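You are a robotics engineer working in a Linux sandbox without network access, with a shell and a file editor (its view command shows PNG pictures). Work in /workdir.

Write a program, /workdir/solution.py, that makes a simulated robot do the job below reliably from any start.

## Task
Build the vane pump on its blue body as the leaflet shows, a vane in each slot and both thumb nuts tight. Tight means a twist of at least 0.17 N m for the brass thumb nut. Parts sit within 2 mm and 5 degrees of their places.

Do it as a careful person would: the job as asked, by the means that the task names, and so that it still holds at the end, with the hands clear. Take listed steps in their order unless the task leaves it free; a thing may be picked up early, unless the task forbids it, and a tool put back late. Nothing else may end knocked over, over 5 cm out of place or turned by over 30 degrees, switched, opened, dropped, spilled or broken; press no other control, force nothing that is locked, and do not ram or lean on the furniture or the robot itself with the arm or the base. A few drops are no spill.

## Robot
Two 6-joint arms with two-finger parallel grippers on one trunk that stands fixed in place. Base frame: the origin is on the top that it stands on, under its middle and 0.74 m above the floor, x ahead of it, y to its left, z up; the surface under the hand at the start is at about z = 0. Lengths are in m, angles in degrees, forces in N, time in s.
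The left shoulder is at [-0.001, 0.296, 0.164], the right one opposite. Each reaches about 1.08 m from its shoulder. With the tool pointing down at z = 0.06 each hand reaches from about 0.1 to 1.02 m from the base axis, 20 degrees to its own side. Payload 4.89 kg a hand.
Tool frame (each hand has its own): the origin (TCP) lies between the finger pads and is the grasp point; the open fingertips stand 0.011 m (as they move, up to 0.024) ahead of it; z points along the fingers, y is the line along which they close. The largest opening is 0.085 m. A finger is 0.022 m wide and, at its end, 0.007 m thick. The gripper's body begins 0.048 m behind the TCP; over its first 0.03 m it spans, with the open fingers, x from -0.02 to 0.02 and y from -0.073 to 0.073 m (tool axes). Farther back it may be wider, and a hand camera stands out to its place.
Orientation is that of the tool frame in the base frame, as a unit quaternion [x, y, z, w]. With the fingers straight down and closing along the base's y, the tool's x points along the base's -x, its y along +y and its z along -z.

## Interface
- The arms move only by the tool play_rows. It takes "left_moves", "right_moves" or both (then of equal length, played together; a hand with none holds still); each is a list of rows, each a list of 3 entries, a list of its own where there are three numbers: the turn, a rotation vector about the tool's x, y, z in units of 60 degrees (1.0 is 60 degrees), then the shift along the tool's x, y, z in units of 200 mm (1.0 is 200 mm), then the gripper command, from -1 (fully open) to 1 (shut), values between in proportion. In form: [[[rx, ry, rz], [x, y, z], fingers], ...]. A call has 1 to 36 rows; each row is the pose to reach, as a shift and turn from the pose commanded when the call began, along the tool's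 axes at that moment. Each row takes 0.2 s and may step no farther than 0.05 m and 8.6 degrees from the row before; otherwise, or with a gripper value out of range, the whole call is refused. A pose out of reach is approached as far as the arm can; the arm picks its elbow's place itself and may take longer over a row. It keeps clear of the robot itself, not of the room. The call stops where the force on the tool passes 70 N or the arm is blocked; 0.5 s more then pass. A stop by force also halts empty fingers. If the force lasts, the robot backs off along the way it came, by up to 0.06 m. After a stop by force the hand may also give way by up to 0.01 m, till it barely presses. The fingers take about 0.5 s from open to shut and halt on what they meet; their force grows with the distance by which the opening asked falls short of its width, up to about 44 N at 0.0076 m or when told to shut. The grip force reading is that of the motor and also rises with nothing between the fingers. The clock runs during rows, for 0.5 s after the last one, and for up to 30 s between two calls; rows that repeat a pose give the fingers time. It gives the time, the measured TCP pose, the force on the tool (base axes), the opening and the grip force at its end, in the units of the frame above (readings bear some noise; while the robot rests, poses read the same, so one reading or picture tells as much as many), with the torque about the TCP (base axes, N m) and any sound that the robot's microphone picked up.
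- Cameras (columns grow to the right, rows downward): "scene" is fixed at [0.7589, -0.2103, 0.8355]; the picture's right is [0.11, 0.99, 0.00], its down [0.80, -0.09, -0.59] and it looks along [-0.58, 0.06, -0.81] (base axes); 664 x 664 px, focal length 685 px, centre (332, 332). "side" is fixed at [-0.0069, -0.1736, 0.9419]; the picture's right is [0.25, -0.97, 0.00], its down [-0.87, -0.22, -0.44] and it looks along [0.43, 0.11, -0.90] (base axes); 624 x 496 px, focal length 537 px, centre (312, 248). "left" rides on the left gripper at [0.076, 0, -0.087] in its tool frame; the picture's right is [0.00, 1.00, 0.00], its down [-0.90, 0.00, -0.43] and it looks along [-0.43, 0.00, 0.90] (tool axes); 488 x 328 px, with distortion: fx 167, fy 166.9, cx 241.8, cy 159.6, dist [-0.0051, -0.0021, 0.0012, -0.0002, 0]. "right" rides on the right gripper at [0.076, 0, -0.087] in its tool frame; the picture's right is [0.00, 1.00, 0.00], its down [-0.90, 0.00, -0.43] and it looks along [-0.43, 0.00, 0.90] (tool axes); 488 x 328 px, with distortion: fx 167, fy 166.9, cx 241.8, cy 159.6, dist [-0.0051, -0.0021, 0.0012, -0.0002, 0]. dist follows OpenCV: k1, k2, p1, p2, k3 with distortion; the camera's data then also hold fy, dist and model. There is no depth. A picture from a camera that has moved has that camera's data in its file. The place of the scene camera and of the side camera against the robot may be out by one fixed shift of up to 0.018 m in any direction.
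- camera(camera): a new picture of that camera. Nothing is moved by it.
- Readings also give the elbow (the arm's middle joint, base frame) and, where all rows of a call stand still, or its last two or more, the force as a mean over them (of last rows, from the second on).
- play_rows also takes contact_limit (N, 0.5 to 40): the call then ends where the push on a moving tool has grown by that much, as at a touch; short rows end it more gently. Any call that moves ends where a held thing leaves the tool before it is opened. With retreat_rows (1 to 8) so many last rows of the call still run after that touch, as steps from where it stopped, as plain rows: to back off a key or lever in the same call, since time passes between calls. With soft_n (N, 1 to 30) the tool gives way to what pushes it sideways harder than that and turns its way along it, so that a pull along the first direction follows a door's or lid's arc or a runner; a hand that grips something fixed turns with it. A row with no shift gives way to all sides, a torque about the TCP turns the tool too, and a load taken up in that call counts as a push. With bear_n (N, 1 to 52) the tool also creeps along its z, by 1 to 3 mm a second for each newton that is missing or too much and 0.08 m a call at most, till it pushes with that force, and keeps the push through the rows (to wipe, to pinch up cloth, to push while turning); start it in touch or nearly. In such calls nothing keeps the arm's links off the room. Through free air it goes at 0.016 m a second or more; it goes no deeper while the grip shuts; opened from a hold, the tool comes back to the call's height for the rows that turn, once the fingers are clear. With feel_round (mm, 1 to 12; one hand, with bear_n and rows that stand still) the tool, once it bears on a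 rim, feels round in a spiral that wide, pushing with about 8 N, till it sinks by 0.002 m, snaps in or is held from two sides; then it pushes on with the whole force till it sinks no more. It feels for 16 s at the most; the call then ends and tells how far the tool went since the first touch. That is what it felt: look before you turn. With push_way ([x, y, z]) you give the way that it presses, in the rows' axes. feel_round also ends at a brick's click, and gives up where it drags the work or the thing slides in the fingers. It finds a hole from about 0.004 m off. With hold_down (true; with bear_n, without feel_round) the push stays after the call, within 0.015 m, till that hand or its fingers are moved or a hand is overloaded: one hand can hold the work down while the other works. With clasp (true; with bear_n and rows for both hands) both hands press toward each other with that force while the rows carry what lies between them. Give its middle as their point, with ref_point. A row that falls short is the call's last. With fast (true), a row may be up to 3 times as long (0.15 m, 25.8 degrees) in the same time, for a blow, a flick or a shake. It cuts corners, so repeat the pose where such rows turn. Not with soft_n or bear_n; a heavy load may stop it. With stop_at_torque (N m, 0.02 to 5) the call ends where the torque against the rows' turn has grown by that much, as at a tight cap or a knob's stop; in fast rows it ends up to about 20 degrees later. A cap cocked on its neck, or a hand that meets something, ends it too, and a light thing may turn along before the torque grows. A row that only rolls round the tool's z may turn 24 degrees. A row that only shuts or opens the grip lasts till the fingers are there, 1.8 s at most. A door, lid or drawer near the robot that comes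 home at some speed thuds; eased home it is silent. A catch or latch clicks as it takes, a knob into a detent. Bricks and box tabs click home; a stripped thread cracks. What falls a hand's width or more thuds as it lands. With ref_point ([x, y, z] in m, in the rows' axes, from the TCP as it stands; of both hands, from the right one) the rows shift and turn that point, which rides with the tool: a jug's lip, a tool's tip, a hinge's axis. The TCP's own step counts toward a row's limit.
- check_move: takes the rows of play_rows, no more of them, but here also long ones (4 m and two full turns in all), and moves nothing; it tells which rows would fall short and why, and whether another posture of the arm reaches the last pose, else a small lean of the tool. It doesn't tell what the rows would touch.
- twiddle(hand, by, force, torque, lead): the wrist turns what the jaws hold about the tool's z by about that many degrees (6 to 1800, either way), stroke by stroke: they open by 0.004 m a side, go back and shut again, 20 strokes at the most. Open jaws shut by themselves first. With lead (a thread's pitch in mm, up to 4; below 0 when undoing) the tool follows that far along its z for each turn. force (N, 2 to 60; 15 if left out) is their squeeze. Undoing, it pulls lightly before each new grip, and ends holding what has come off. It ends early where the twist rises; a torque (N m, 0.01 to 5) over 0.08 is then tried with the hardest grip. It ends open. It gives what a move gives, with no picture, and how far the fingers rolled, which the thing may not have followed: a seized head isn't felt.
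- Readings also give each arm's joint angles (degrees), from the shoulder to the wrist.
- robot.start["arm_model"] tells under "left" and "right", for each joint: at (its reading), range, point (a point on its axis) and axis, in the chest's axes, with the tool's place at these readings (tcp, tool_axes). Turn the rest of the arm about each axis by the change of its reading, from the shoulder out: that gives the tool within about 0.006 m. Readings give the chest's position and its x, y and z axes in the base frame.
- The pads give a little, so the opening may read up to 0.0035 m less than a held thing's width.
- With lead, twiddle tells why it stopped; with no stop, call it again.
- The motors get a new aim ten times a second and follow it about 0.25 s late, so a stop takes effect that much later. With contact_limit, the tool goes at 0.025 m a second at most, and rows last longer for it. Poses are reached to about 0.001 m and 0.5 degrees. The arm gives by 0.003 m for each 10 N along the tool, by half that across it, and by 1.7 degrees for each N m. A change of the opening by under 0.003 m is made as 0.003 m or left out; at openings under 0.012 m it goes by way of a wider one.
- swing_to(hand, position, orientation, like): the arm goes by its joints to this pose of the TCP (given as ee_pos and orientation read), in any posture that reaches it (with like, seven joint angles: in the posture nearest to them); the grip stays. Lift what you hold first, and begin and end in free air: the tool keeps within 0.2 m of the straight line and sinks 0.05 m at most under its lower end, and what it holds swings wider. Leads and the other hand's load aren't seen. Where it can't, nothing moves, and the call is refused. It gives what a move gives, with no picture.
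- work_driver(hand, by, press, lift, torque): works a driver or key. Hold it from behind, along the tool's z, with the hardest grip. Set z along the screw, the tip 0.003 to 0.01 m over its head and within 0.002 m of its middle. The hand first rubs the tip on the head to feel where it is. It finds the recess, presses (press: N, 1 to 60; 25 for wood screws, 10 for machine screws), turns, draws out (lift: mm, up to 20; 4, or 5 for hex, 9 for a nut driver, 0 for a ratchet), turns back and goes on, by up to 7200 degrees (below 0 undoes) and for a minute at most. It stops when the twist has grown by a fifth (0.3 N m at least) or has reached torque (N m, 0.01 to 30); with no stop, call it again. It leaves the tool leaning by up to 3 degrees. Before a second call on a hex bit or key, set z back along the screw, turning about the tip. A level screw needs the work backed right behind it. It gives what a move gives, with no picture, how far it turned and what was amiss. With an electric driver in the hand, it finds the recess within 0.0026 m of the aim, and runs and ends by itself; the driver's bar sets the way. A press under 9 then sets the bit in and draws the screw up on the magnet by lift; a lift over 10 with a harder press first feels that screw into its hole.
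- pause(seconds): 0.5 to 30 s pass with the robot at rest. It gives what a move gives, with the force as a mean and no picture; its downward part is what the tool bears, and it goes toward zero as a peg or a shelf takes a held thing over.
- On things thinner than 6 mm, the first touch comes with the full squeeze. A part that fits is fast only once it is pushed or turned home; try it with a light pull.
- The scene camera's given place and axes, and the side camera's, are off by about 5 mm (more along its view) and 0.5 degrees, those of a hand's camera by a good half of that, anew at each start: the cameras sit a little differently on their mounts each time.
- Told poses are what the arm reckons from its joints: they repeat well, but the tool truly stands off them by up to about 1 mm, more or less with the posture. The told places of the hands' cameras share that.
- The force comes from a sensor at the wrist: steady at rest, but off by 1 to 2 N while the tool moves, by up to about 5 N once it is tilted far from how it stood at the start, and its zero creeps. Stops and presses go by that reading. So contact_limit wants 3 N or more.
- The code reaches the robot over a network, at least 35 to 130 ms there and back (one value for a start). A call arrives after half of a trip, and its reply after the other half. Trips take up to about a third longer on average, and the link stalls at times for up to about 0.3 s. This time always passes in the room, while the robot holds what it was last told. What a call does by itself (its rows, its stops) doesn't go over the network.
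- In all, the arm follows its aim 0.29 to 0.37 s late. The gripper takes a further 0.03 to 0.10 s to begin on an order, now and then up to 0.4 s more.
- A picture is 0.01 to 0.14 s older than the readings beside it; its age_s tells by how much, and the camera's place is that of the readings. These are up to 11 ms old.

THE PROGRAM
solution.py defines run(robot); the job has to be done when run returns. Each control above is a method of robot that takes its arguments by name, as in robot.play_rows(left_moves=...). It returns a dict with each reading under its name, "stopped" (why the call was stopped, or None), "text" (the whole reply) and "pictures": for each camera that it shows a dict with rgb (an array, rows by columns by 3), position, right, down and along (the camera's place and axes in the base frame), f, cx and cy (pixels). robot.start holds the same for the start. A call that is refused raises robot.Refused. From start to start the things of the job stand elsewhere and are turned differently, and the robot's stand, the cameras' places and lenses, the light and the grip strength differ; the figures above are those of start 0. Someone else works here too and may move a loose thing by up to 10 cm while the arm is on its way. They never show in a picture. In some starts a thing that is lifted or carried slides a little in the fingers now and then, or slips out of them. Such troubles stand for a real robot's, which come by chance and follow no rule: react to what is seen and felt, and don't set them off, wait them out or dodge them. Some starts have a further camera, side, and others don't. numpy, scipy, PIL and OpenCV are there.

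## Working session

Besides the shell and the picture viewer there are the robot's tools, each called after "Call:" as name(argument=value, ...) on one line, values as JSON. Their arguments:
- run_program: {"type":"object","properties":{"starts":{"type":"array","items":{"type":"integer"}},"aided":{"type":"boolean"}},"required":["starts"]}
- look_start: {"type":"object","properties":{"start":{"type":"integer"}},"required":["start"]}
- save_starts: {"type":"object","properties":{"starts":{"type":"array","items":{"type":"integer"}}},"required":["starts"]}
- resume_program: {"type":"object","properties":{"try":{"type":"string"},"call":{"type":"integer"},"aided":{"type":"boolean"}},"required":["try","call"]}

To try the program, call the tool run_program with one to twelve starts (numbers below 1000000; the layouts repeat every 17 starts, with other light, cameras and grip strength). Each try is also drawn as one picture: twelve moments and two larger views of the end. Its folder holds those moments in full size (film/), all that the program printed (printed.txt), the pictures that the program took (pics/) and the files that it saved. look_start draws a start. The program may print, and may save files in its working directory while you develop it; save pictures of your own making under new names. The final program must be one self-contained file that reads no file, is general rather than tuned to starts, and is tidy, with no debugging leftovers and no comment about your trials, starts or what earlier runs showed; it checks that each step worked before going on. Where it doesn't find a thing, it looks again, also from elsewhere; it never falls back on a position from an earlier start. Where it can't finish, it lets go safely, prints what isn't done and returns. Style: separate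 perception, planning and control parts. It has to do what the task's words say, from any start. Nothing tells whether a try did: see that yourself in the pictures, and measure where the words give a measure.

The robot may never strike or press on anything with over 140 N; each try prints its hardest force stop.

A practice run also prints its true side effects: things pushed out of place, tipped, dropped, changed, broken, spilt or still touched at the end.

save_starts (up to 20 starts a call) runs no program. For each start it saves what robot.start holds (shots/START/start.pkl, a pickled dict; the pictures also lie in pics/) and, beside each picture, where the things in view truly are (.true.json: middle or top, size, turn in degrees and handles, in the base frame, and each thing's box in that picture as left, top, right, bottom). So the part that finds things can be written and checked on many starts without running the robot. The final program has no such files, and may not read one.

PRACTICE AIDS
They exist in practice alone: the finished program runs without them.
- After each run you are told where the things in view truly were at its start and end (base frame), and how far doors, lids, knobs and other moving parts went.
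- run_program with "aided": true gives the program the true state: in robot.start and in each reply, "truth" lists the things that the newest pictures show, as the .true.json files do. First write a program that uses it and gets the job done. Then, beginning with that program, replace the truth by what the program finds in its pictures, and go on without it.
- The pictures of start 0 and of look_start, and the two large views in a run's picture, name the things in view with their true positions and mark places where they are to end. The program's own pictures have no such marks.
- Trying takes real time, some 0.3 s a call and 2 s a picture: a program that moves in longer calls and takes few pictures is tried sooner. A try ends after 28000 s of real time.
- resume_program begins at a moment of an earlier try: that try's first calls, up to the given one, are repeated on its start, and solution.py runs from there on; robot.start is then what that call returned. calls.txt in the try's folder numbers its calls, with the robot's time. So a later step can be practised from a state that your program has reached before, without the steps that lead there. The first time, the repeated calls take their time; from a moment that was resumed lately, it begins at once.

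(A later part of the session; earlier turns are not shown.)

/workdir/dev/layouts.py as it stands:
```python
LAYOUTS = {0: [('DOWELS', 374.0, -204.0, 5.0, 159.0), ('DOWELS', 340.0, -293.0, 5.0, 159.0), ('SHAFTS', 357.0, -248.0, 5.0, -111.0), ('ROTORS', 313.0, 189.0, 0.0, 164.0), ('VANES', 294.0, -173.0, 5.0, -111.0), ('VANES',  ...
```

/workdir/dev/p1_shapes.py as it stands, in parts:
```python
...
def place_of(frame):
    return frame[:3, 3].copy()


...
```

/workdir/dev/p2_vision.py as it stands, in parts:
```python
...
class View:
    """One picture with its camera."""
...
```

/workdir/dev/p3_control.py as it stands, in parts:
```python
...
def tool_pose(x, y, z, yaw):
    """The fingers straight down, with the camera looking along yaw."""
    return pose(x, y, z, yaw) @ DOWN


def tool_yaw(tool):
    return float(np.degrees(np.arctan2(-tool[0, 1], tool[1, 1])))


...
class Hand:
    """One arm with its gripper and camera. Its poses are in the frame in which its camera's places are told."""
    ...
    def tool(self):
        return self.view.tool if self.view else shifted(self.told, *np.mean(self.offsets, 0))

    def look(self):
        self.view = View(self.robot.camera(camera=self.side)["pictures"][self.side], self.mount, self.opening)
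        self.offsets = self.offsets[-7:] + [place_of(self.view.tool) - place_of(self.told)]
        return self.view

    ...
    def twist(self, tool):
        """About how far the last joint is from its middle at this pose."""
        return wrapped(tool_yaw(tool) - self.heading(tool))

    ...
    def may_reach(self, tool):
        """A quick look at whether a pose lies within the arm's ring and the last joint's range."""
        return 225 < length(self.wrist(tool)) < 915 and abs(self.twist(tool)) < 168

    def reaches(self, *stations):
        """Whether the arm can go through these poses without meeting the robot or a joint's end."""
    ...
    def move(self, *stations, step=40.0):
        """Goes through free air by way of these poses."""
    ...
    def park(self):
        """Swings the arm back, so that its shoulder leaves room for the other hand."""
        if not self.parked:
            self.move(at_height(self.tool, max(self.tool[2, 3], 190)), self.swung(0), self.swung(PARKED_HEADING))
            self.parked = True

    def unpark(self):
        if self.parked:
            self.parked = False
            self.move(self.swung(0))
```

```bash
cd /workdir/dev && cat protolib.py proto.py proto2.py proto3.py proto4.py lay.py v1.py tools.py dm.py; head -c 1500 layouts.py; ls ../runs ../shots/0 ../shots/0/pics
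```

```text
I = np.eye(4)
def truth(robot, name):
    return [pose(t['centre'][0]*1000, t['centre'][1]*1000, t['foot_top_z'][0]*1000, t['yaw']) for t in robot.start['truth'] if t['name'] == name]

def up(hand, z=190):
    t = hand.tool.copy(); t[2, 3] = z; return t
def goto(hand, target, z=190):
    t = target.copy(); t[2, 3] = max(z, target[2, 3])
    hand.move(up(hand, z), t, target)

def calibrate(hand, guess):
    views = []
    c = place_of(guess)
    for yaw, back in ((-100, 0), (-100, 60), (0, 60), (0, 0), (100, 0), (100, 60)):
        yaw += hand.heading(c) / 2
        t = tool_pose(*(c[:2] + polar(back, yaw)), 125, yaw)
        goto(hand, t) if not views else hand.move(t)
        views.append(hand.look())
    c = search_poses([(BODY, I)], views[2], c, 60, range(0, 360, 6))[0][1]
    f = fit_pose([(BODY, I)], c, views, calibrate=True, reaches=(5, 4, 3) + WIDE)
    hand.mount.calibrated = True
    f = fit_pose([(BODY, I)], f.pose, views, calibrate=True, reaches=NARROW)
    print('body', show(f.pose), f.score, hand.mount.error)
    return f.pose

def pick(hand, pieces, guess, spread, grasp, opening, others=(), look=25):
    """grasp: tool pose in the part's frame"""
    hand.set_opening(opening)
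    goto(hand, shifted(guess @ grasp, z=look))
    v = hand.look()
    f = fit_pose(pieces, guess, [v], spread, others)
    print('seen', show(f.pose), round(f.score, 2), round(f.seen), v.index)
    t = f.pose @ grasp
    hand.move(shifted(t, z=12))
    touched = hand.feel(t); say(hand, f'down {touched}')
    hand.set_opening(0); say(hand, 'shut')
    v = hand.look()
    g = fit_pose(pieces, f.pose, [v], tuple(min(s, 1) for s in spread), others, NARROW)
    print('gripped', show(g.pose), round(g.score, 2), round(g.seen), v.index)
    held = inverse(hand.tool) @ g.pose
    hand.move(shifted(hand.tool, z=15), step=5); say(hand, 'lifted')
    return held

def hover(hand, pieces, held, target):
    goto(hand, target @ inverse(held))
    v = hand.look()
    g = fit_pose(pieces, hand.tool @ held, [v], (2, 2, 2, 2, 2, 2), (), NARROW)
    print('in hand', show(inverse(hand.tool @ held) @ g.pose), round(g.score, 2), round(g.seen), v.index); say(hand, 'hover')

def insert(hand, held, seat, entry, end, limit=10):
    touched = hand.feel(shifted(seat, z=entry + 1.5) @ inverse(held), shifted(seat, z=end) @ inverse(held), limit=limit)
    say(hand, f'inserted {touched}'); print('   part', show(inverse(seat) @ hand.tool @ held))
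    return touched

def release(hand, w):
    hand.set_opening(w); say(hand, 'open'); hand.move(shifted(hand.tool, z=40)); return hand.look()

def run(robot):
    try: work(robot)
    finally: save_log()


def truth(robot, name):
    import json
    return [pose(*t) for t in TRUE[name]]
TRUE = {'ring': [(153+0.66, 52+2.67, 0, 166)], 'rotor': [(313, 189, 0, 164)], 'cover': [(419+1.29, 72-2.43, 0, 28)], 'nut': [(299, 94, 0, 0), (256, -362, 0, 0)],
        'vane': [(294,-173,5,-111),(277,-218,5,-111),(260,-263,5,-111),(329,-187,5,-111),(312,-231,5,-111),(295,-276,5,-111)]}
def setup(robot):
    L = Hand(robot, 'left')
    L.mount.error = np.array([1.95642486, -0.80638873, 3.93800921, 0.00404666, 0.00233072, 0.00417516]); L.mount.calibrated = True
    L.asked_opening = L.opening if L.reply['left_finger_force'] < 10 else 0
    return L, pose(290.77, -45.07, 0, -89.94)
def park_pose(hand, heading, r=470, z=420):
    h = heading * hand.outward
    p = hand.base + polar(r, h) + polar(WRIST_OFFSET, h - 90 * hand.outward)
    return tool_pose(*p, z, h)


I = np.eye(4)
def truth(robot, name):
    return [pose(t['centre'][0]*1000, t['centre'][1]*1000, t['foot_top_z'][0]*1000, t['yaw']) for t in robot.start['truth'] if t['name'] == name]

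def up(hand, z=190):
    t = hand.tool.copy(); t[2, 3] = z; return t
def goto(hand, target, z=190):
    t = target.copy(); t[2, 3] = max(z, target[2, 3])
    hand.move(up(hand, z), t, target)

def calibrate(hand, guess):
    views = []
    c = place_of(guess)
    for yaw, back in ((-100, 0), (-100, 60), (0, 60), (0, 0), (100, 0), (100, 60)):
        yaw += hand.heading(c) / 2
        t = tool_pose(*(c[:2] + polar(back, yaw)), 125, yaw)
        goto(hand, t) if not views else hand.move(t)
        views.append(hand.look())
    c = search_poses([(BODY, I)], views[2], c, 60, range(0, 360, 6))[0][1]
    f = fit_pose([(BODY, I)], c, views, calibrate=True, reaches=(5, 4, 3) + WIDE)
    hand.mount.calibrated = True
    f = fit_pose([(BODY, I)], f.pose, views, calibrate=True, reaches=NARROW)
    print('body', show(f.pose), f.score, hand.mount.error)
    return f.pose

def pick(hand, pieces, guess, spread, grasp, opening, others=(), look=25):
    """grasp: tool pose in the part's frame"""
    hand.set_opening(opening)
    goto(hand, shifted(guess @ grasp, z=look))
    v = hand.look()
    f = fit_pose(pieces, guess, [v], spread, others)
    print('seen', show(f.pose), round(f.score, 2), round(f.seen), v.index)
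    t = f.pose @ grasp
    hand.move(shifted(t, z=12))
    touched = hand.feel(t); say(hand, f'down {touched}')
    hand.set_opening(0); say(hand, 'shut')
    v = hand.look()
    g = fit_pose(pieces, f.pose, [v], tuple(min(s, 1) for s in spread), others, NARROW)
    print('gripped', show(g.pose), round(g.score, 2), round(g.seen), v.index)
    held = inverse(hand.tool) @ g.pose
    hand.move(shifted(hand.tool, z=15), step=5); say(hand, 'lifted')
    return held

def hover(hand, pieces, held, target):
    goto(hand, target @ inverse(held))
    v = hand.look()
    g = fit_pose(pieces, hand.tool @ held, [v], (2, 2, 2, 2, 2, 2), (), NARROW)
    print('in hand', show(inverse(hand.tool @ held) @ g.pose), round(g.score, 2), round(g.seen), v.index); say(hand, 'hover')

def insert(hand, held, seat, entry, end, limit=10):
    touched = hand.feel(shifted(seat, z=entry + 1.5) @ inverse(held), shifted(seat, z=end) @ inverse(held), limit=limit)
    say(hand, f'inserted {touched}'); print('   part', show(inverse(seat) @ hand.tool @ held))
    return touched

def release(hand, w):
    hand.set_opening(w); say(hand, 'open'); hand.move(shifted(hand.tool, z=40)); return hand.look()

def run(robot):
    try: work(robot)
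    finally: save_log()

def work(robot):
    L, R = Hand(robot, 'left'), Hand(robot, 'right')
    R.move(tool_pose(400, -560, 330, 0))
    L.move(tool_pose(380, 0, 330, 0))
    body = calibrate(L, pose(290, -45))
    for d, hole in zip(truth(robot, 'pump dowel'), DOWEL_HOLES):
        held = pick(L, [(DOWEL, I)], d, ROUND, tool_pose(0, 0, 48 - 14 + 24.4, 180), 26, look=60)
        seat = body @ pose(*hole, BODY_TOP, -yaw_of(body) + yaw_of(L.tool @ held))
        hover(L, [(DOWEL, I)], held, shifted(seat, z=6))
        insert(L, held, seat, 0, -30)
        release(L, 20)
    s = truth(robot, 'hex drive shaft')[0]
    held = pick(L, [(SHAFT, I)], s, (10, 10, 0, 0, 0, 3), tool_pose(0, 0, 96 - 20 + 24.4, 90), 30, look=40)
    seat = body @ pose(0, 0, BODY_TOP)
    hover(L, [(SHAFT, I)], held, shifted(seat, z=6))
    insert(L, held, seat, 0, -45)
    release(L, 30)
    L.set_opening(85)
    for yaw in (-90, 0, 90):
        L.move(tool_pose(*(place_of(body)[:2] + polar(20, yaw)), 135, yaw)); L.look()

def run(robot):
    def p(r): print(np.array(r['left_ee_pos'])*1000, r['left_wrist_force'], r['left_moment'], r['left_opening'], r['stopped'])
    p(robot.play_rows(left_moves=[[[0,0,0],[0,0,4/200],1]]*3))
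    for k in range(26):
        p(robot.play_rows(left_moves=[[[0,0,0],[0,0,1/200],1]]*3))
    print('back')
    for k in range(16):
        p(robot.play_rows(left_moves=[[[0,0,0],[0,0,-2/200],1]]*3))
    robot.camera(camera='left')
def work(robot):
    L, body = setup(robot)
    L.set_opening(0); say(L, 'shut')
    for k in range(14):
        L.note(robot.play_rows(left_moves=[[[0, 0, (1 if k < 8 else 4) / 60], [0, 0, 0], 1]] * 3)); say(L, f'turn {k}')
    L.set_opening(32); say(L, 'open')
    L.look()
    L.set_opening(0); say(L, 'shut')
    for k in range(10):
        L.note(robot.play_rows(left_moves=[[[0, 0, -1 / 60], [0, 0, 0], 1]] * 3)); say(L, f'back {k}')
    L.set_opening(32); say(L, 'open')
def park_pose(hand, heading, r=470, z=420):
    h = heading * hand.outward
    p = hand.base + polar(r, h) + polar(WRIST_OFFSET, h - 90 * hand.outward)
    return tool_pose(*p, z, h)

def why(robot, hand, t):
    st = [shifted(t, z=150), shifted(t, z=75), t]
    txt = robot.check_move(**hand.rows(hand.way(st, 2000, 120)))['text']
    if 'fall short' not in txt: return '#'
    return 'o' if 'other arm' in txt else 'b' if 'body' in txt else 'j' if 'joint' in txt else 's' if 'itself' in txt else '?'

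def grid(robot, hand, xs, ys, yaws):
    print('y:', list(ys), 'rel yaws', yaws)
    for x in xs:
        print(f'{x:4d}', ' '.join(''.join(why(robot, hand, tool_pose(x, y, 35, hand.heading(np.array([x, y])) + w)) for w in yaws) for y in ys), flush=True)

def run(robot):
    L, R = Hand(robot, 'left'), Hand(robot, 'right')
    L.move(park_pose(L, 66))
    R.move(tool_pose(400, -200, 200, 0))
    print('right arm, own side')
    grid(robot, R, range(60, 400, 40), range(-420, -60, 50), (0, 90, 170, -90))
    R.move(tool_pose(450, -300, 420, 0), park_pose(R, 66))
    L.move(tool_pose(450, 300, 420, 0), tool_pose(350, 0, 200, -50))
    for h in (90, 115, 140):
        R.move(park_pose(R, h)); print('park', h, R.reply['right_joint angles'], R.reply['right_ee_pos'], R.reply['right_elbow'])
        grid(robot, L, range(60, 340, 40), range(-420, -60, 50), (0, 170))
        if h == 90:
            t = R.tool
            for k in range(6): R.move(twisted(t, np.r_[0, 0, 0, 0, -np.radians(12 * (k + 1)), 0]))
            R.look(); R.move(t)
    save_log()
import json,glob,numpy as np,pickle
T={}
for s in range(17):
    th={}
    for f in glob.glob(f'shots/{s}/pics/*.true.json'):
        for t in json.load(open(f))['things']: th[(t['name'],tuple(t['centre']))]=t
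    T[s]=list(th.values())
if __name__=='__main__':
  for s in range(17):
    st=pickle.load(open(f'shots/{s}/start.pkl','rb'))
    out=[]
    for t in T[s]:
        c=np.array(t['centre'][:2])*1000
        d=min(np.linalg.norm(c-[60,420]),np.linalg.norm(c-[60,-420]))
        if d<262 and any(k in t['name'] for k in ('pump','vane','shaft','rotor','ring','thumb')): out.append(f"{t['name'].split()[-1]}{c.round().astype(int).tolist()}:{d:.0f}")
    print(s,st['chest position'],st['arm_model']['left']['point'][0],' '.join(out))
import sys; sys.path.insert(0,'/workdir/dev')
import pickle, numpy as np
from dm import montage
L=pickle.load(open('/workdir/runs/%s/log.pkl'%sys.argv[1],'rb'))
print(len(L))
ids=[int(a) for a in sys.argv[2:] if int(a)<len(L)] or range(len(L))
ims=[L[i]['pic']['rgb'][30:250,120:370] for i in ids]
montage(ims,'/workdir/pics/a.png',3 if len(ims)<=9 else 4,2.0 if len(ims)<=9 else 1.5,list(ids))
import sys,pickle,time,json,glob
sys.path.insert(0,'/workdir/dev')
import numpy as np, cv2
from dm import montage
def overlay(view,groups,scale=4,half=70,centre=None,mask=False,S=None):
    uvs=[view.project(S.transform(f,S.visible_edges(p,f,view)[:,:3])) for p,f in groups]
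    if half is None:
        M=np.array([[scale,0,.5*scale-.5],[0,scale,.5*scale-.5]],float); size=(int(view.rgb.shape[1]*scale),int(view.rgb.shape[0]*scale))
    else:
        m=np.array(centre) if centre is not None else (np.median(uvs[0],0).astype(int) if len(uvs[0]) else np.array([244,164])); x0,y0=m-half
        M=np.array([[scale,0,(-x0+.5)*scale-.5],[0,scale,(-y0+.5)*scale-.5]],float); size=(int(2*half*scale),int(2*half*scale))
    rgb=view.rgb.copy()
    if mask: rgb[~view.free(),1]=np.minimum(255,rgb[~view.free(),1].astype(int)+60)
    im=cv2.warpAffine(rgb,M,size,flags=cv2.INTER_CUBIC)
    for k,uv in enumerate(uvs):
        for u in uv@M[:,:2].T+M[:,2]: cv2.circle(im,(int(round(u[0]*16)),int(round(u[1]*16))),13,[(255,0,0),(0,255,0),(0,255,255),(255,0,255)][k%4],-1,cv2.LINE_AA,4)
    return im
import pickle,sys,numpy as np
from PIL import Image, ImageDraw
def montage(ims,out,cols,scale=1,labels=None):
    ims=[Image.fromarray(i).resize((int(i.shape[1]*scale),int(i.shape[0]*scale)),Image.BICUBIC) for i in ims]
    w=max(i.width for i in ims);h=max(i.height for i in ims)
    W=Image.new('RGB',(w*cols,h*((len(ims)+cols-1)//cols)))
    for j,im in enumerate(ims):
        if labels is not None: ImageDraw.Draw(im).text((3,3),str(labels[j]),fill=(255,0,0))
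        W.paste(im,((j%cols)*w,(j//cols)*h))
    W.save(out)
LAYOUTS = {0: [('DOWELS', 374.0, -204.0, 5.0, 159.0), ('DOWELS', 340.0, -293.0, 5.0, 159.0), ('SHAFTS', 357.0, -248.0, 5.0, -111.0), ('ROTORS', 313.0, 189.0, 0.0, 164.0), ('VANES', 294.0, -173.0, 5.0, -111.0), ('VANES', 277.0, -218.0, 5.0, -111.0), ('VANES', 260.0, -263.0, 5.0, -111.0), ('VANES', 329.0, -187.0, 5.0, -111.0), ('VANES', 312.0, -231.0, 5.0, -111.0), ('VANES', 295.0, -276.0, 5.0, -111.0), ('RINGS', 153.0, 52.0, 0.0, 166.0), ('COVERS', 419.0, 72.0, 0.0, 28.0), ('NUTS', 299.0, 94.0, 0.0, -134.0), ('NUTS', 256.0, -362.0, 0.0, -28.0)], 1: [('DOWELS', 357.0, -162.0, 5.0, 174.0), ('DOWELS', 348.0, -257.0, 5.0, 174.0), ('SHAFTS', 353.0, -209.0, 5.0, -96.0), ('ROTORS', 181.0, 240.0, 0.0, 112.0), ('VANES', 272.0, -153.0, 5.0, -96.0), ('VANES', 267.0, -200.0, 5.0, -96.0), ('VANES', 262.0, -248.0, 5.0, -96.0), ('VANES', 310.0, -157.0, 5.0, -96.0), ('VANES', 305.0, -204.0, 5.0, -96.0), ('VANES', 300.0, -252.0, 5.0, -96.0), ('RINGS', 280.0, 82.0, 0.0, -87.0), ('COVERS', 413.0, 153.0, 0.0, -105.0), ('NUTS', 243.0, -322.0, 0.0, -144.0), ('NUTS', 464.0, -133.0, 0.0, 158.0)], 2: [('DOWELS', 259.0, 56.0, 5.0, 176.0), ('DOWELS', 253.0, -39.0, 5.0, 176.0), ('SHAFTS', 256.0, 8.0, 5.0, -94.0), ('ROTORS', 243.0, 382.0, 0.0, -116.0), ('VANES', 173.0, 62.0, 5.0, -94.0), ('VANES', 170.0, 14.0, 5.0, -94.0), ('VANES', 167.0, -34.0, 5.0, -94.0), ('VANES', 211.0, 60.0, 5.0, -94.0), ('VANES', 208.0, 12.0, 5.0, -94.0), ('VANES', 205.0, -36.0, 5.0, -94.0), ('RINGS', 57.0, 161.0, 0.0, 45.0), ('CO../runs:
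002_start0
003_start0
004_start0
005_start0
006_start0
007_start0
008_start0
009_start0
010_start0
011_start0
012_start0
013_start0
014_start0
015_start0
016_start0
017_start0

../shots/0:
pics
start.pkl

../shots/0/pics:
000_left.json
000_left.png
000_left.true.json
000_right.json
000_right.png
000_right.true.json
000_scene.json
000_scene.png
000_scene.true.json
000_side.json
000_side.png
000_side.true.json
```

View /workdir/start0/pics/000_scene.png

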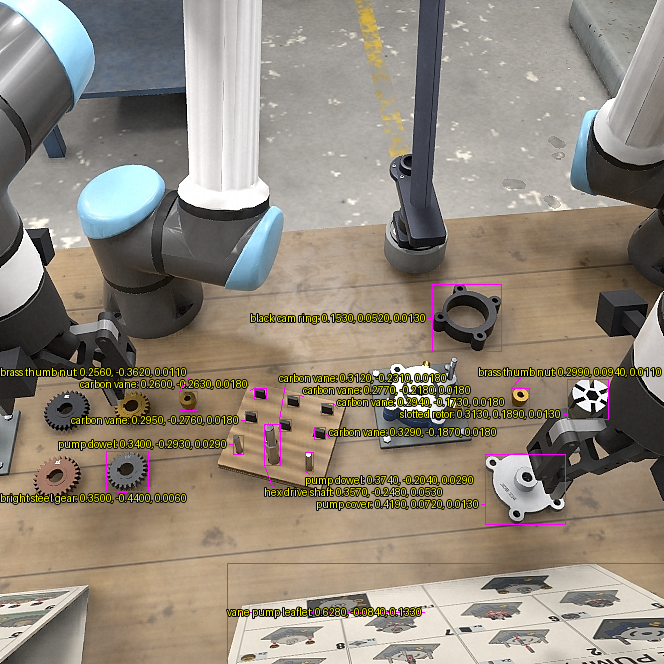

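```bash
cd /workdir; df -h . /tmp; du -sh runs; ls runs/016_start0 runs/016_start0/pics | head -40; head -30 runs/016_start0/calls.txt; cat runs/016_start0/pics/$(ls runs/016_start0/pics | grep json | head -1); cat shots/0/pics/000_scene.true.json | head -c 1500
```

```text
Filesystem      Size  Used Avail Use% Mounted on
/dev/vda        252G  1.7G   80G   3% /
/dev/vda        252G  1.7G   80G   3% /
220M	runs
runs/016_start0:
calls.txt
film
film.png
log.pkl
pics
printed.txt
solution.py

runs/016_start0/pics:
313_left.json
313_left.png
314_left.json
314_left.png
317_left.json
317_left.png
322_left.json
322_left.png
325_left.json
325_left.png
327_left.json
327_left.png
330_left.json
330_left.png
333_left.json
333_left.png
336_left.json
336_left.png
338_left.json
338_left.png
341_left.json
341_left.png
344_left.json
344_left.png
348_left.json
348_left.png
351_left.json
351_left.png
354_left.json
354_left.png
1 1.8 s play_rows
2 3.7 s play_rows
3 9.1 s play_rows
4 9.2 s camera
5 10.6 s play_rows
6 10.7 s camera
7 14.3 s play_rows
8 14.4 s camera
9 15.8 s play_rows
10 15.9 s camera
11 19.5 s play_rows
12 19.6 s camera
13 21.0 s play_rows
14 21.1 s camera
15 22.8 s play_rows
16 27.1 s play_rows
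17 27.2 s camera
18 28.6 s play_rows
19 30.4 s play_rows
20 31.6 s play_rows
21 31.7 s camera
22 33.4 s play_rows
23 36.6 s play_rows
24 36.7 s camera
25 38.9 s play_rows
26 40.0 s play_rows
27 41.2 s play_rows
28 41.3 s camera
29 42.5 s play_rows
30 45.6 s play_rows
{"position": [0.3246, 0.0217, 0.2302], "right": [0.8855, -0.4647, 0.0057], "down": [-0.4222, -0.7994, 0.4275], "along": [-0.194, -0.3809, -0.9041], "f": 167.0, "cx": 241.8, "cy": 159.6, "fy": 166.9, "dist": [-0.0051, -0.0021, 0.0012, -0.0002, 0], "model": "radial", "age_s": 0.028}{"time_s": 0.0, "things": [{"name": "pump dowel", "centre": [0.374, -0.204, 0.029], "size": [0.008, 0.008, 0.048], "yaw": 159.0, "tilt": 0, "foot_top_z": [0.005, 0.053], "box": [305, 452, 313, 471]}, {"name": "pump dowel", "centre": [0.34, -0.293, 0.029], "size": [0.008, 0.008, 0.048], "yaw": 159.0, "tilt": 0, "foot_top_z": [0.005, 0.053], "box": [233, 435, 243, 454]}, {"name": "hex drive shaft", "centre": [0.357, -0.248, 0.053], "size": [0.015, 0.017, 0.096], "yaw": -111.0, "tilt": 0, "foot_top_z": [0.005, 0.101], "box": [264, 424, 280, 465]}, {"name": "slotted rotor", "centre": [0.313, 0.189, 0.013], "size": [0.054, 0.053, 0.026], "yaw": 164.0, "tilt": 0, "foot_top_z": [0.0, 0.026], "box": [567, 379, 608, 419]}, {"name": "carbon vane", "centre": [0.294, -0.173, 0.018], "size": [0.015, 0.005, 0.026], "yaw": -111.0, "tilt": 0, "foot_top_z": [0.005, 0.031], "box": [321, 403, 333, 415]}, {"name": "carbon vane", "centre": [0.277, -0.218, 0.018], "size": [0.015, 0.005, 0.026], "yaw": -111.0, "tilt": 0, "foot_top_z": [0.005, 0.031], "box": [287, 395, 299, 407]}, {"name": "carbon vane", "centre": [0.26, -0.263, 0.018], "size": [0.015, 0.005, 0.026], "yaw": -111.0, "tilt": 0, "foot_top_z": [0.005, 0.031], "box": [254, 388, 266, 399]}, {"name":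 "carbon vane", "centre": [0.329, -0.187, 0.018], "size": [0.015, 0.005, 0.026], "yaw": -111.0, "tilt": 0, "foot_top_z": [0.005, 0.031], "box": [314, 427, 325, 439]}, {"name": "carbon vane", "centre": [0.312, -0.231, 0.018], "size": [0.015, 0.0
```

```bash
cd /workdir/dev && cat > devlog.py <<'EOF'


# ---- development only
import pickle, time as _time, traceback
LOG = []
TRUTH = [None]
_note = Hand.note
def _logged_note(self, reply):
    self.last_text = reply.get("text", "")
    return _note(self, reply)
Hand.note = _logged_note
def log_picture(side, r, opening, mount):
    pic = dict(r["pictures"][side])
    pic["rgb"] = cv2.imencode(".png", pic["rgb"])[1]
    LOG.append(dict(side=side, pic=pic, opening=opening, mount=None if mount is None else mount.error.copy(),
                    calibrated=mount is not None and mount.calibrated, truth=r.get("truth"), notes=[], time=r.get("time_s")))
    TRUTH[0] = r.get("truth")
class _Spy:
    def __init__(self, robot):
        self._robot, self.hands = robot, {}
    def __getattr__(self, name):
        return getattr(self._robot, name)
    def camera(self, camera):
        r = self._robot.camera(camera=camera)
        hand = self.hands.get(camera)
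        log_picture(camera, r, hand.opening if hand else None, hand.mount if hand else None)
        return r
_init = Hand.__init__
def _logged_init(self, robot, side):
    robot.hands[side] = self
    _init(self, robot, side)
Hand.__init__ = _logged_init
_vinit = View.__init__
def _logged_vinit(self, *a, **k):
    _vinit(self, *a, **k)
    self.index = len(LOG) - 1
View.__init__ = _logged_vinit
def say(hand, what):
    r = hand.reply
    extra = [l for l in r.get("text", "").split("\n") if not l.startswith(("left_", "right_", "chest", "time", "left joints", "right joints"))]
    print(f"{r['time_s']:7.1f} {hand.side[0]} {what}: p={place_of(hand.tool).round(2)} yaw={tool_yaw(hand.tool):.2f} F={hand.force} M={hand.moment} w={hand.opening:.1f} g={r[hand.side + '_finger_force']}", [e[:200] for e in extra] or "")
def show(frame):
    return f"{place_of(frame).round(2)} {Rotation.from_matrix(frame[:3,:3]).as_euler('ZYX', degrees=True).round(2)}"
def save_log():
    pickle.dump(LOG, open("log.pkl", "wb"))
np.set_printoptions(suppress=True, linewidth=200)
EOF
cat > e4.py <<'EOF'


def run(robot):
    robot = _Spy(robot)
    try:
        L, R = Hand(robot, "left"), Hand(robot, "right")
        first, second = sorted((L, R), key=lambda h: -h.tool[1, 3] * h.outward)
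        first.park(); say(first, "parked")
        second.park(); say(second, "parked")
        robot.camera(camera="scene")
        for hand, ys in ((L, range(720, -451, -130)), (R, range(-450, 331, 130))):
            hand.unpark()
            for y in ys:
                options = [tool_pose(300, y + s * 50, 200, s * 90) for s in (-1, 1)]
                options = [t for t in sorted(options, key=lambda t: abs(hand.twist(t))) if hand.may_reach(t)]
                t = next((t for t in options if hand.reaches(t)), None)
                if t is None:
                    print(hand.side, y, "not reached"); continue
                hand.move(t); hand.look(); say(hand, f"view {y}")
            hand.park()
    except Exception:
        traceback.print_exc(); print(traceback.format_exc())
    finally:
        save_log()
EOF
cat p1_shapes.py p2_vision.py p3_control.py p4_planning.py devlog.py e4.py > ../solution.py; python -c "import ast;ast.parse(open('/workdir/solution.py').read())"
```

```text
(no output)
```

Call:
run_program(starts=[0,3], aided=true)

```text
start 0: the program ran to its end; ended at 120 s after 72 calls; force stops 0; side effects: none; picture: runs/018_start0/film.png
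truly, at the start (base frame, m): pump dowel middle [0.374, -0.204, 0.029], turned 159.0 degrees; pump dowel middle [0.34, -0.293, 0.029], turned 159.0 degrees; hex drive shaft middle [0.357, -0.248, 0.053], turned -111.0 degrees; slotted rotor middle [0.313, 0.189, 0.013], turned 164.0 degrees; carbon vane middle [0.294, -0.173, 0.018], turned -111.0 degrees; carbon vane middle [0.277, -0.218, 0.018], turned -111.0 degrees; carbon vane middle [0.26, -0.263, 0.018], turned -111.0 degrees; carbon vane middle [0.329, -0.187, 0.018], turned -111.0 degrees; carbon vane middle [0.312, -0.231, 0.018], turned -111.0 degrees; carbon vane middle [0.295, -0.276, 0.018], turned -111.0 degrees; black cam ring middle [0.153, 0.052, 0.013], turned 166.0 degrees; pump cover middle [0.419, 0.072, 0.013], turned 28.0 degrees; brass thumb nut middle [0.299, 0.094, 0.011], turned -134.0 degrees; brass thumb nut middle [0.256, -0.362, 0.011], turned -28.0 degrees; vane pump leaflet middle [0.628, -0.084, 0.133], turned -89.0 degrees; bright steel gear middle [0.35, -0.44, 0.006], turned -91.0 degrees
truly, at the end (base frame, m): pump dowel middle [0.374, -0.204, 0.029], turned 159.0 degrees; pump dowel middle [0.34, -0.293, 0.029], turned 159.0 degrees; hex drive shaft middle [0.357, -0.248, 0.053], turned -111.0 degrees; slotted rotor middle [0.313, 0.189, 0.013], turned 164.0 degrees; carbon vane middle [0.294, -0.173, 0.018], turned -111.0 degrees; carbon vane middle [0.277, -0.218, 0.018], turned -111.0 degrees; carbon vane middle [0.26, -0.263, 0.018], turned -111.0 degrees; carbon vane middle [0.329, -0.187, 0.018], turned -111.0 degrees; carbon vane middle [0.312, -0.231, 0.018], turned -111.0 degrees; carbon vane middle [0.295, -0.276, 0.018], turned -111.0 degrees; black cam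 ring middle [0.153, 0.052, 0.013], turned 166.0 degrees; pump cover middle [0.419, 0.072, 0.013], turned 28.0 degrees; brass thumb nut middle [0.299, 0.094, 0.011], turned -134.0 degrees; brass thumb nut middle [0.256, -0.362, 0.011], turned -28.0 degrees
   10.2 r parked: p=[-335.74 -704.14  419.2 ] yaw=-159.96 F=[ 0.3  0.1 -0.2] M=[-0.01  0.04  0.  ] w=85.1 g=0.1 
   21.3 l parked: p=[-336.13  706.34  420.39] yaw=160.08 F=[-0.3 -0.2  0. ] M=[ 0.05 -0.03  0.  ] w=85.1 g=0.1 
   34.4 l view 720: p=[297.14 768.37 199.84] yaw=90.20 F=[-0.2 -0.2  0.1] M=[ 0.05 -0.04  0.01] w=85.1 g=0.1 
   36.4 l view 590: p=[300.   639.91 199.77] yaw=90.14 F=[-0.3 -0.1  0. ] M=[ 0.05 -0.03  0.  ] w=85.1 g=0.0 
   38.5 l view 460: p=[299.63 509.69 199.52] yaw=89.66 F=[-0.1  0.1  0.2] M=[ 0.   -0.01 -0.01] w=85.1 g=0.1 
   40.5 l view 330: p=[300.71 380.17 200.53] yaw=90.12 F=[ 0.   0.  -0.1] M=[0.03 0.   0.02] w=85.1 g=0.1 
   47.5 l view 200: p=[300.1  150.85 200.04] yaw=-90.17 F=[-0.1 -0.1 -0.2] M=[ 0.03 -0.02  0.01] w=85.1 g=0.0 
   49.5 l view 70: p=[299.98  19.49 199.65] yaw=-90.12 F=[-0.7  0.2  0.3] M=[ 0.   -0.09  0.01] w=85.1 g=0.2 
   51.5 l view -60: p=[ 300.06 -109.57  199.17] yaw=-89.63 F=[-0.9 -0.2 -0.2] M=[ 0.05 -0.11 -0.01] w=85.1 g=0.1 
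   53.6 l view -190: p=[ 299.83 -240.46  200.41] yaw=-90.03 F=[-0.7 -0.4  0.1] M=[ 0.06 -0.09 -0.01] w=85.1 g=0.1 
   55.6 l view -320: p=[ 299.52 -369.38  200.03] yaw=-90.03 F=[-0.4  0.   0.3] M=[ 0.01 -0.04 -0.01] w=85.1 g=0.2 
   62.5 l view -450: p=[ 299.07 -400.44  200.08] yaw=90.30 F=[-0.7 -0.1  0. ] M=[ 0.04 -0.08  0.01] w=85.1 g=0.1 
   88.8 r view -450: p=[ 299.45 -500.25  200.3 ] yaw=-90.34 F=[ 0.1  0.5 -0.1] M=[-0.06  0.02  0.01] w=85.1 g=0.1 
   90.7 r view -320: p=[ 298.6  -369.98  200.03] yaw=-89.82 F=[ 0.6 -0.4 -0.2] M=[0.06 0.08 0.01] w=85.1 g=0.0 
   97.5 r view -190: p=[ 300.29 -139.73  199.87] yaw=89.99 F=[ 0.1 -0.2 -0.2] M=[0.05 0.01 0.01] w=85.1 g=0.0 
   99.5 r view -60: p=[299.33  -9.93 199.82] yaw=89.94 F=[ 0.2  0.1 -0.6] M=[0.   0.01 0.  ] w=85.1 g=0.2 
  101.5 r view 70: p=[299.96 119.31 200.26] yaw=89.91 F=[ 0.  -0.2  0. ] M=[ 0.06 -0.03  0.  ] w=85.1 g=0.1 
  103.8 r view 200: p=[300.03 249.72 200.58] yaw=90.42 F=[ 0.3  0.  -0.5] M=[0.02 0.01 0.02] w=85.1 g=0.1 
  105.8 r view 330: p=[300.35 380.6  200.04] yaw=89.82 F=[ 0.1 -0.1 -0.2] M=[0.01 0.02 0.  ] w=85.1 g=0.1

start 3: the program ran to its end; ended at 128 s after 73 calls; force stops 0; side effects: none; picture: runs/018_start3/film.png
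truly, at the start (base frame, m): pump dowel middle [0.288, 0.358, 0.029], turned 157.0 degrees; pump dowel middle [0.251, 0.269, 0.029], turned 157.0 degrees; hex drive shaft middle [0.269, 0.314, 0.053], turned -113.0 degrees; slotted rotor middle [0.167, 0.891, 0.013], turned 115.0 degrees; carbon vane middle [0.209, 0.391, 0.018], turned -113.0 degrees; carbon vane middle [0.19, 0.347, 0.018], turned -113.0 degrees; carbon vane middle [0.172, 0.303, 0.018], turned -113.0 degrees; carbon vane middle [0.244, 0.377, 0.018], turned -113.0 degrees; carbon vane middle [0.225, 0.332, 0.018], turned -113.0 degrees; carbon vane middle [0.206, 0.288, 0.018], turned -113.0 degrees; black cam ring middle [0.05, 0.663, 0.013], turned 64.0 degrees; pump cover middle [0.376, 0.775, 0.013], turned -67.0 degrees; brass thumb nut middle [0.224, 0.653, 0.011], turned -42.0 degrees; brass thumb nut middle [0.374, 0.554, 0.011], turned -36.0 degrees; change gear leaflet middle [0.589, -0.085, 0.133], turned -90.0 degrees; brown fiber gear middle [0.35, 0.07, 0.006], turned -88.0 degrees
truly, at the end (base frame, m): pump dowel middle [0.288, 0.358, 0.029], turned 157.0 degrees; pump dowel middle [0.251, 0.269, 0.029], turned 157.0 degrees; hex drive shaft middle [0.269, 0.314, 0.053], turned -113.0 degrees; slotted rotor middle [0.167, 0.891, 0.013], turned 115.0 degrees; carbon vane middle [0.209, 0.391, 0.018], turned -113.0 degrees; carbon vane middle [0.19, 0.347, 0.018], turned -113.0 degrees; carbon vane middle [0.172, 0.303, 0.018], turned -113.0 degrees; carbon vane middle [0.244, 0.377, 0.018], turned -113.0 degrees; carbon vane middle [0.225, 0.332, 0.018], turned -113.0 degrees; carbon vane middle [0.206, 0.288, 0.018], turned -113.0 degrees; black cam ring middle [0.05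, 0.663, 0.013], turned 64.0 degrees; pump cover middle [0.376, 0.775, 0.013], turned -67.0 degrees; brass thumb nut middle [0.224, 0.653, 0.011], turned -42.0 degrees; brass thumb nut middle [0.374, 0.554, 0.011], turned -36.0 degrees
   14.7 l parked: p=[-336.4   706.26  418.86] yaw=159.96 F=[-0.4 -0.2  0.9] M=[ 0.02 -0.07  0.01] w=85.3 g=0.0 
   27.3 r parked: p=[-336.   -705.65  418.85] yaw=-160.19 F=[ 0.4 -0.5  0.8] M=[0.07 0.03 0.  ] w=85.3 g=0.0 
   41.3 l view 720: p=[301.51 770.94 200.31] yaw=89.90 F=[ 0.1 -0.2  0.5] M=[ 0.04 -0.01 -0.02] w=85.3 g=0.1 
   43.3 l view 590: p=[300.07 639.47 199.65] yaw=89.88 F=[0.  0.3 0.4] M=[0. 0. 0.] w=85.3 g=0.2 
   45.3 l view 460: p=[299.56 510.31 199.46] yaw=89.93 F=[-0.2  0.5  0.4] M=[-0.06 -0.05  0.  ] w=85.3 g=0.0 
   47.3 l view 330: p=[300.17 380.12 199.47] yaw=89.93 F=[0.1 0.6 0.9] M=[-0.07  0.02  0.01] w=85.3 g=0.1 
   54.0 l view 200: p=[300.4  151.16 200.09] yaw=-89.94 F=[-0.6  0.1  0.6] M=[ 0.02 -0.1  -0.02] w=85.3 g=0.1 
   56.0 l view 70: p=[299.67  19.02 199.74] yaw=-89.91 F=[-0.2 -0.3 -0.1] M=[ 0.06 -0.02 -0.02] w=85.3 g=0.1 
   58.0 l view -60: p=[ 299.33 -109.78  199.92] yaw=-90.40 F=[-0.1  0.2  0.4] M=[-0.01  0.   -0.01] w=85.3 g=0.1 
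   60.0 l view -190: p=[ 300.49 -239.53  199.96] yaw=-89.87 F=[-0.4  0.5  0.5] M=[-0.06 -0.06  0.  ] w=85.3 g=0.0 
   62.0 l view -320: p=[ 300.07 -370.09  199.87] yaw=-89.87 F=[-0.2  0.2  0.3] M=[-0.01 -0.03  0.01] w=85.3 g=0.0 
   69.0 l view -450: p=[ 299.7  -400.13  199.44] yaw=89.72 F=[0.  0.3 0.5] M=[ 0.    0.02 -0.01] w=85.3 g=0.1 
   97.7 r view -450: p=[ 298.68 -499.59  200.59] yaw=-90.23 F=[ 0.2 -0.1  1.6] M=[ 0.04  0.04 -0.01] w=85.3 g=0.0 
   99.6 r view -320: p=[ 300.01 -370.6   200.88] yaw=-90.22 F=[-0.4 -0.4  1.5] M=[ 0.05 -0.05 -0.02] w=85.3 g=0.0 
  106.6 r view -190: p=[ 300.14 -140.09  200.25] yaw=89.88 F=[-0.4 -0.6  0.6] M=[ 0.09 -0.05 -0.03] w=85.3 g=0.1 
  108.6 r view -60: p=[300.08  -9.9  200.23] yaw=89.82 F=[-0.2 -0.1  1. ] M=[ 0.01 -0.05 -0.01] w=85.3 g=0.0 
  110.5 r view 70: p=[299.41 119.59 200.53] yaw=90.29 F=[-0.2 -0.1  1.2] M=[ 0.   -0.04  0.  ] w=85.3 g=0.1 
  112.6 r view 200: p=[301.07 249.63 199.92] yaw=89.78 F=[ 0.1 -0.9  1.2] M=[ 0.14  0.01 -0.01] w=85.3 g=0.0 
  114.6 r view 330: p=[299.11 379.91 200.71] yaw=90.26 F=[ 0.2 -0.5  0.7] M=[ 0.07  0.   -0.02] w=85.3 g=0.1
```

```bash
cd /workdir/dev && sed -i 's/range(720, -451, -130)/range(850, -451, -130)/' e4.py && cat p1_shapes.py p2_vision.py p3_control.py p4_planning.py devlog.py e4.py > ../solution.py; python - <<'EOF'
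from layouts import LAYOUTS
import numpy as np
for s,l in LAYOUTS.items():
    print(s, ' '.join(f"{k[:3]}({x:.0f},{y:.0f})" for k,x,y,z,w in l if k not in('VANES','DOWELS')))
EOF
```

```text
0 SHA(357,-248) ROT(313,189) RIN(153,52) COV(419,72) NUT(299,94) NUT(256,-362)
1 SHA(353,-209) ROT(181,240) RIN(280,82) COV(413,153) NUT(243,-322) NUT(464,-133)
2 SHA(256,8) ROT(243,382) RIN(57,161) COV(395,309) NUT(383,195) NUT(434,-53) HOL(216,11)
3 SHA(269,314) ROT(167,891) RIN(50,663) COV(376,775) NUT(224,653) NUT(374,554)
4 SHA(378,-134) ROT(182,321) RIN(126,113) COV(352,152) NUT(231,-175) NUT(447,-227)
5 SHA(294,-134) ROT(182,287) RIN(153,33) COV(340,249) NUT(384,19) NUT(311,-268)
6 SHA(396,-154) ROT(201,-26) RIN(284,167) COV(267,341) NUT(224,-197) NUT(69,-99)
7 SHA(335,-141) ROT(187,261) RIN(148,51) COV(355,273) NUT(382,126) NUT(465,-28)
8 SHA(364,-66) ROT(268,287) RIN(119,87) COV(425,199) NUT(246,-185) NUT(207,-82)
9 SHA(266,-221) ROT(226,138) RIN(100,117) COV(111,285) NUT(346,-47) NUT(160,-8)
10 SHA(235,-234) ROT(377,-2) RIN(180,117) COV(355,245) NUT(388,-151) NUT(329,-116)
11 SHA(260,-129) ROT(367,142) RIN(119,168) COV(352,403) NUT(440,-49) NUT(485,-110)
12 SHA(216,-108) ROT(375,147) RIN(300,321) COV(126,110) NUT(338,-141) NUT(401,-222)
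13 SHA(442,-192) ROT(396,91) RIN(219,64) COV(345,212) NUT(195,-155) NUT(456,6) HOL(402,-190)
14 SHA(268,-250) ROT(85,270) RIN(367,307) COV(200,105) NUT(174,-104) NUT(384,-302)
15 SHA(248,-159) ROT(105,121) RIN(146,273) COV(365,167) NUT(450,-63) NUT(377,57)
16 SHA(247,-141) ROT(211,142) RIN(266,352) COV(400,155) NUT(375,12) NUT(401,-199)
```

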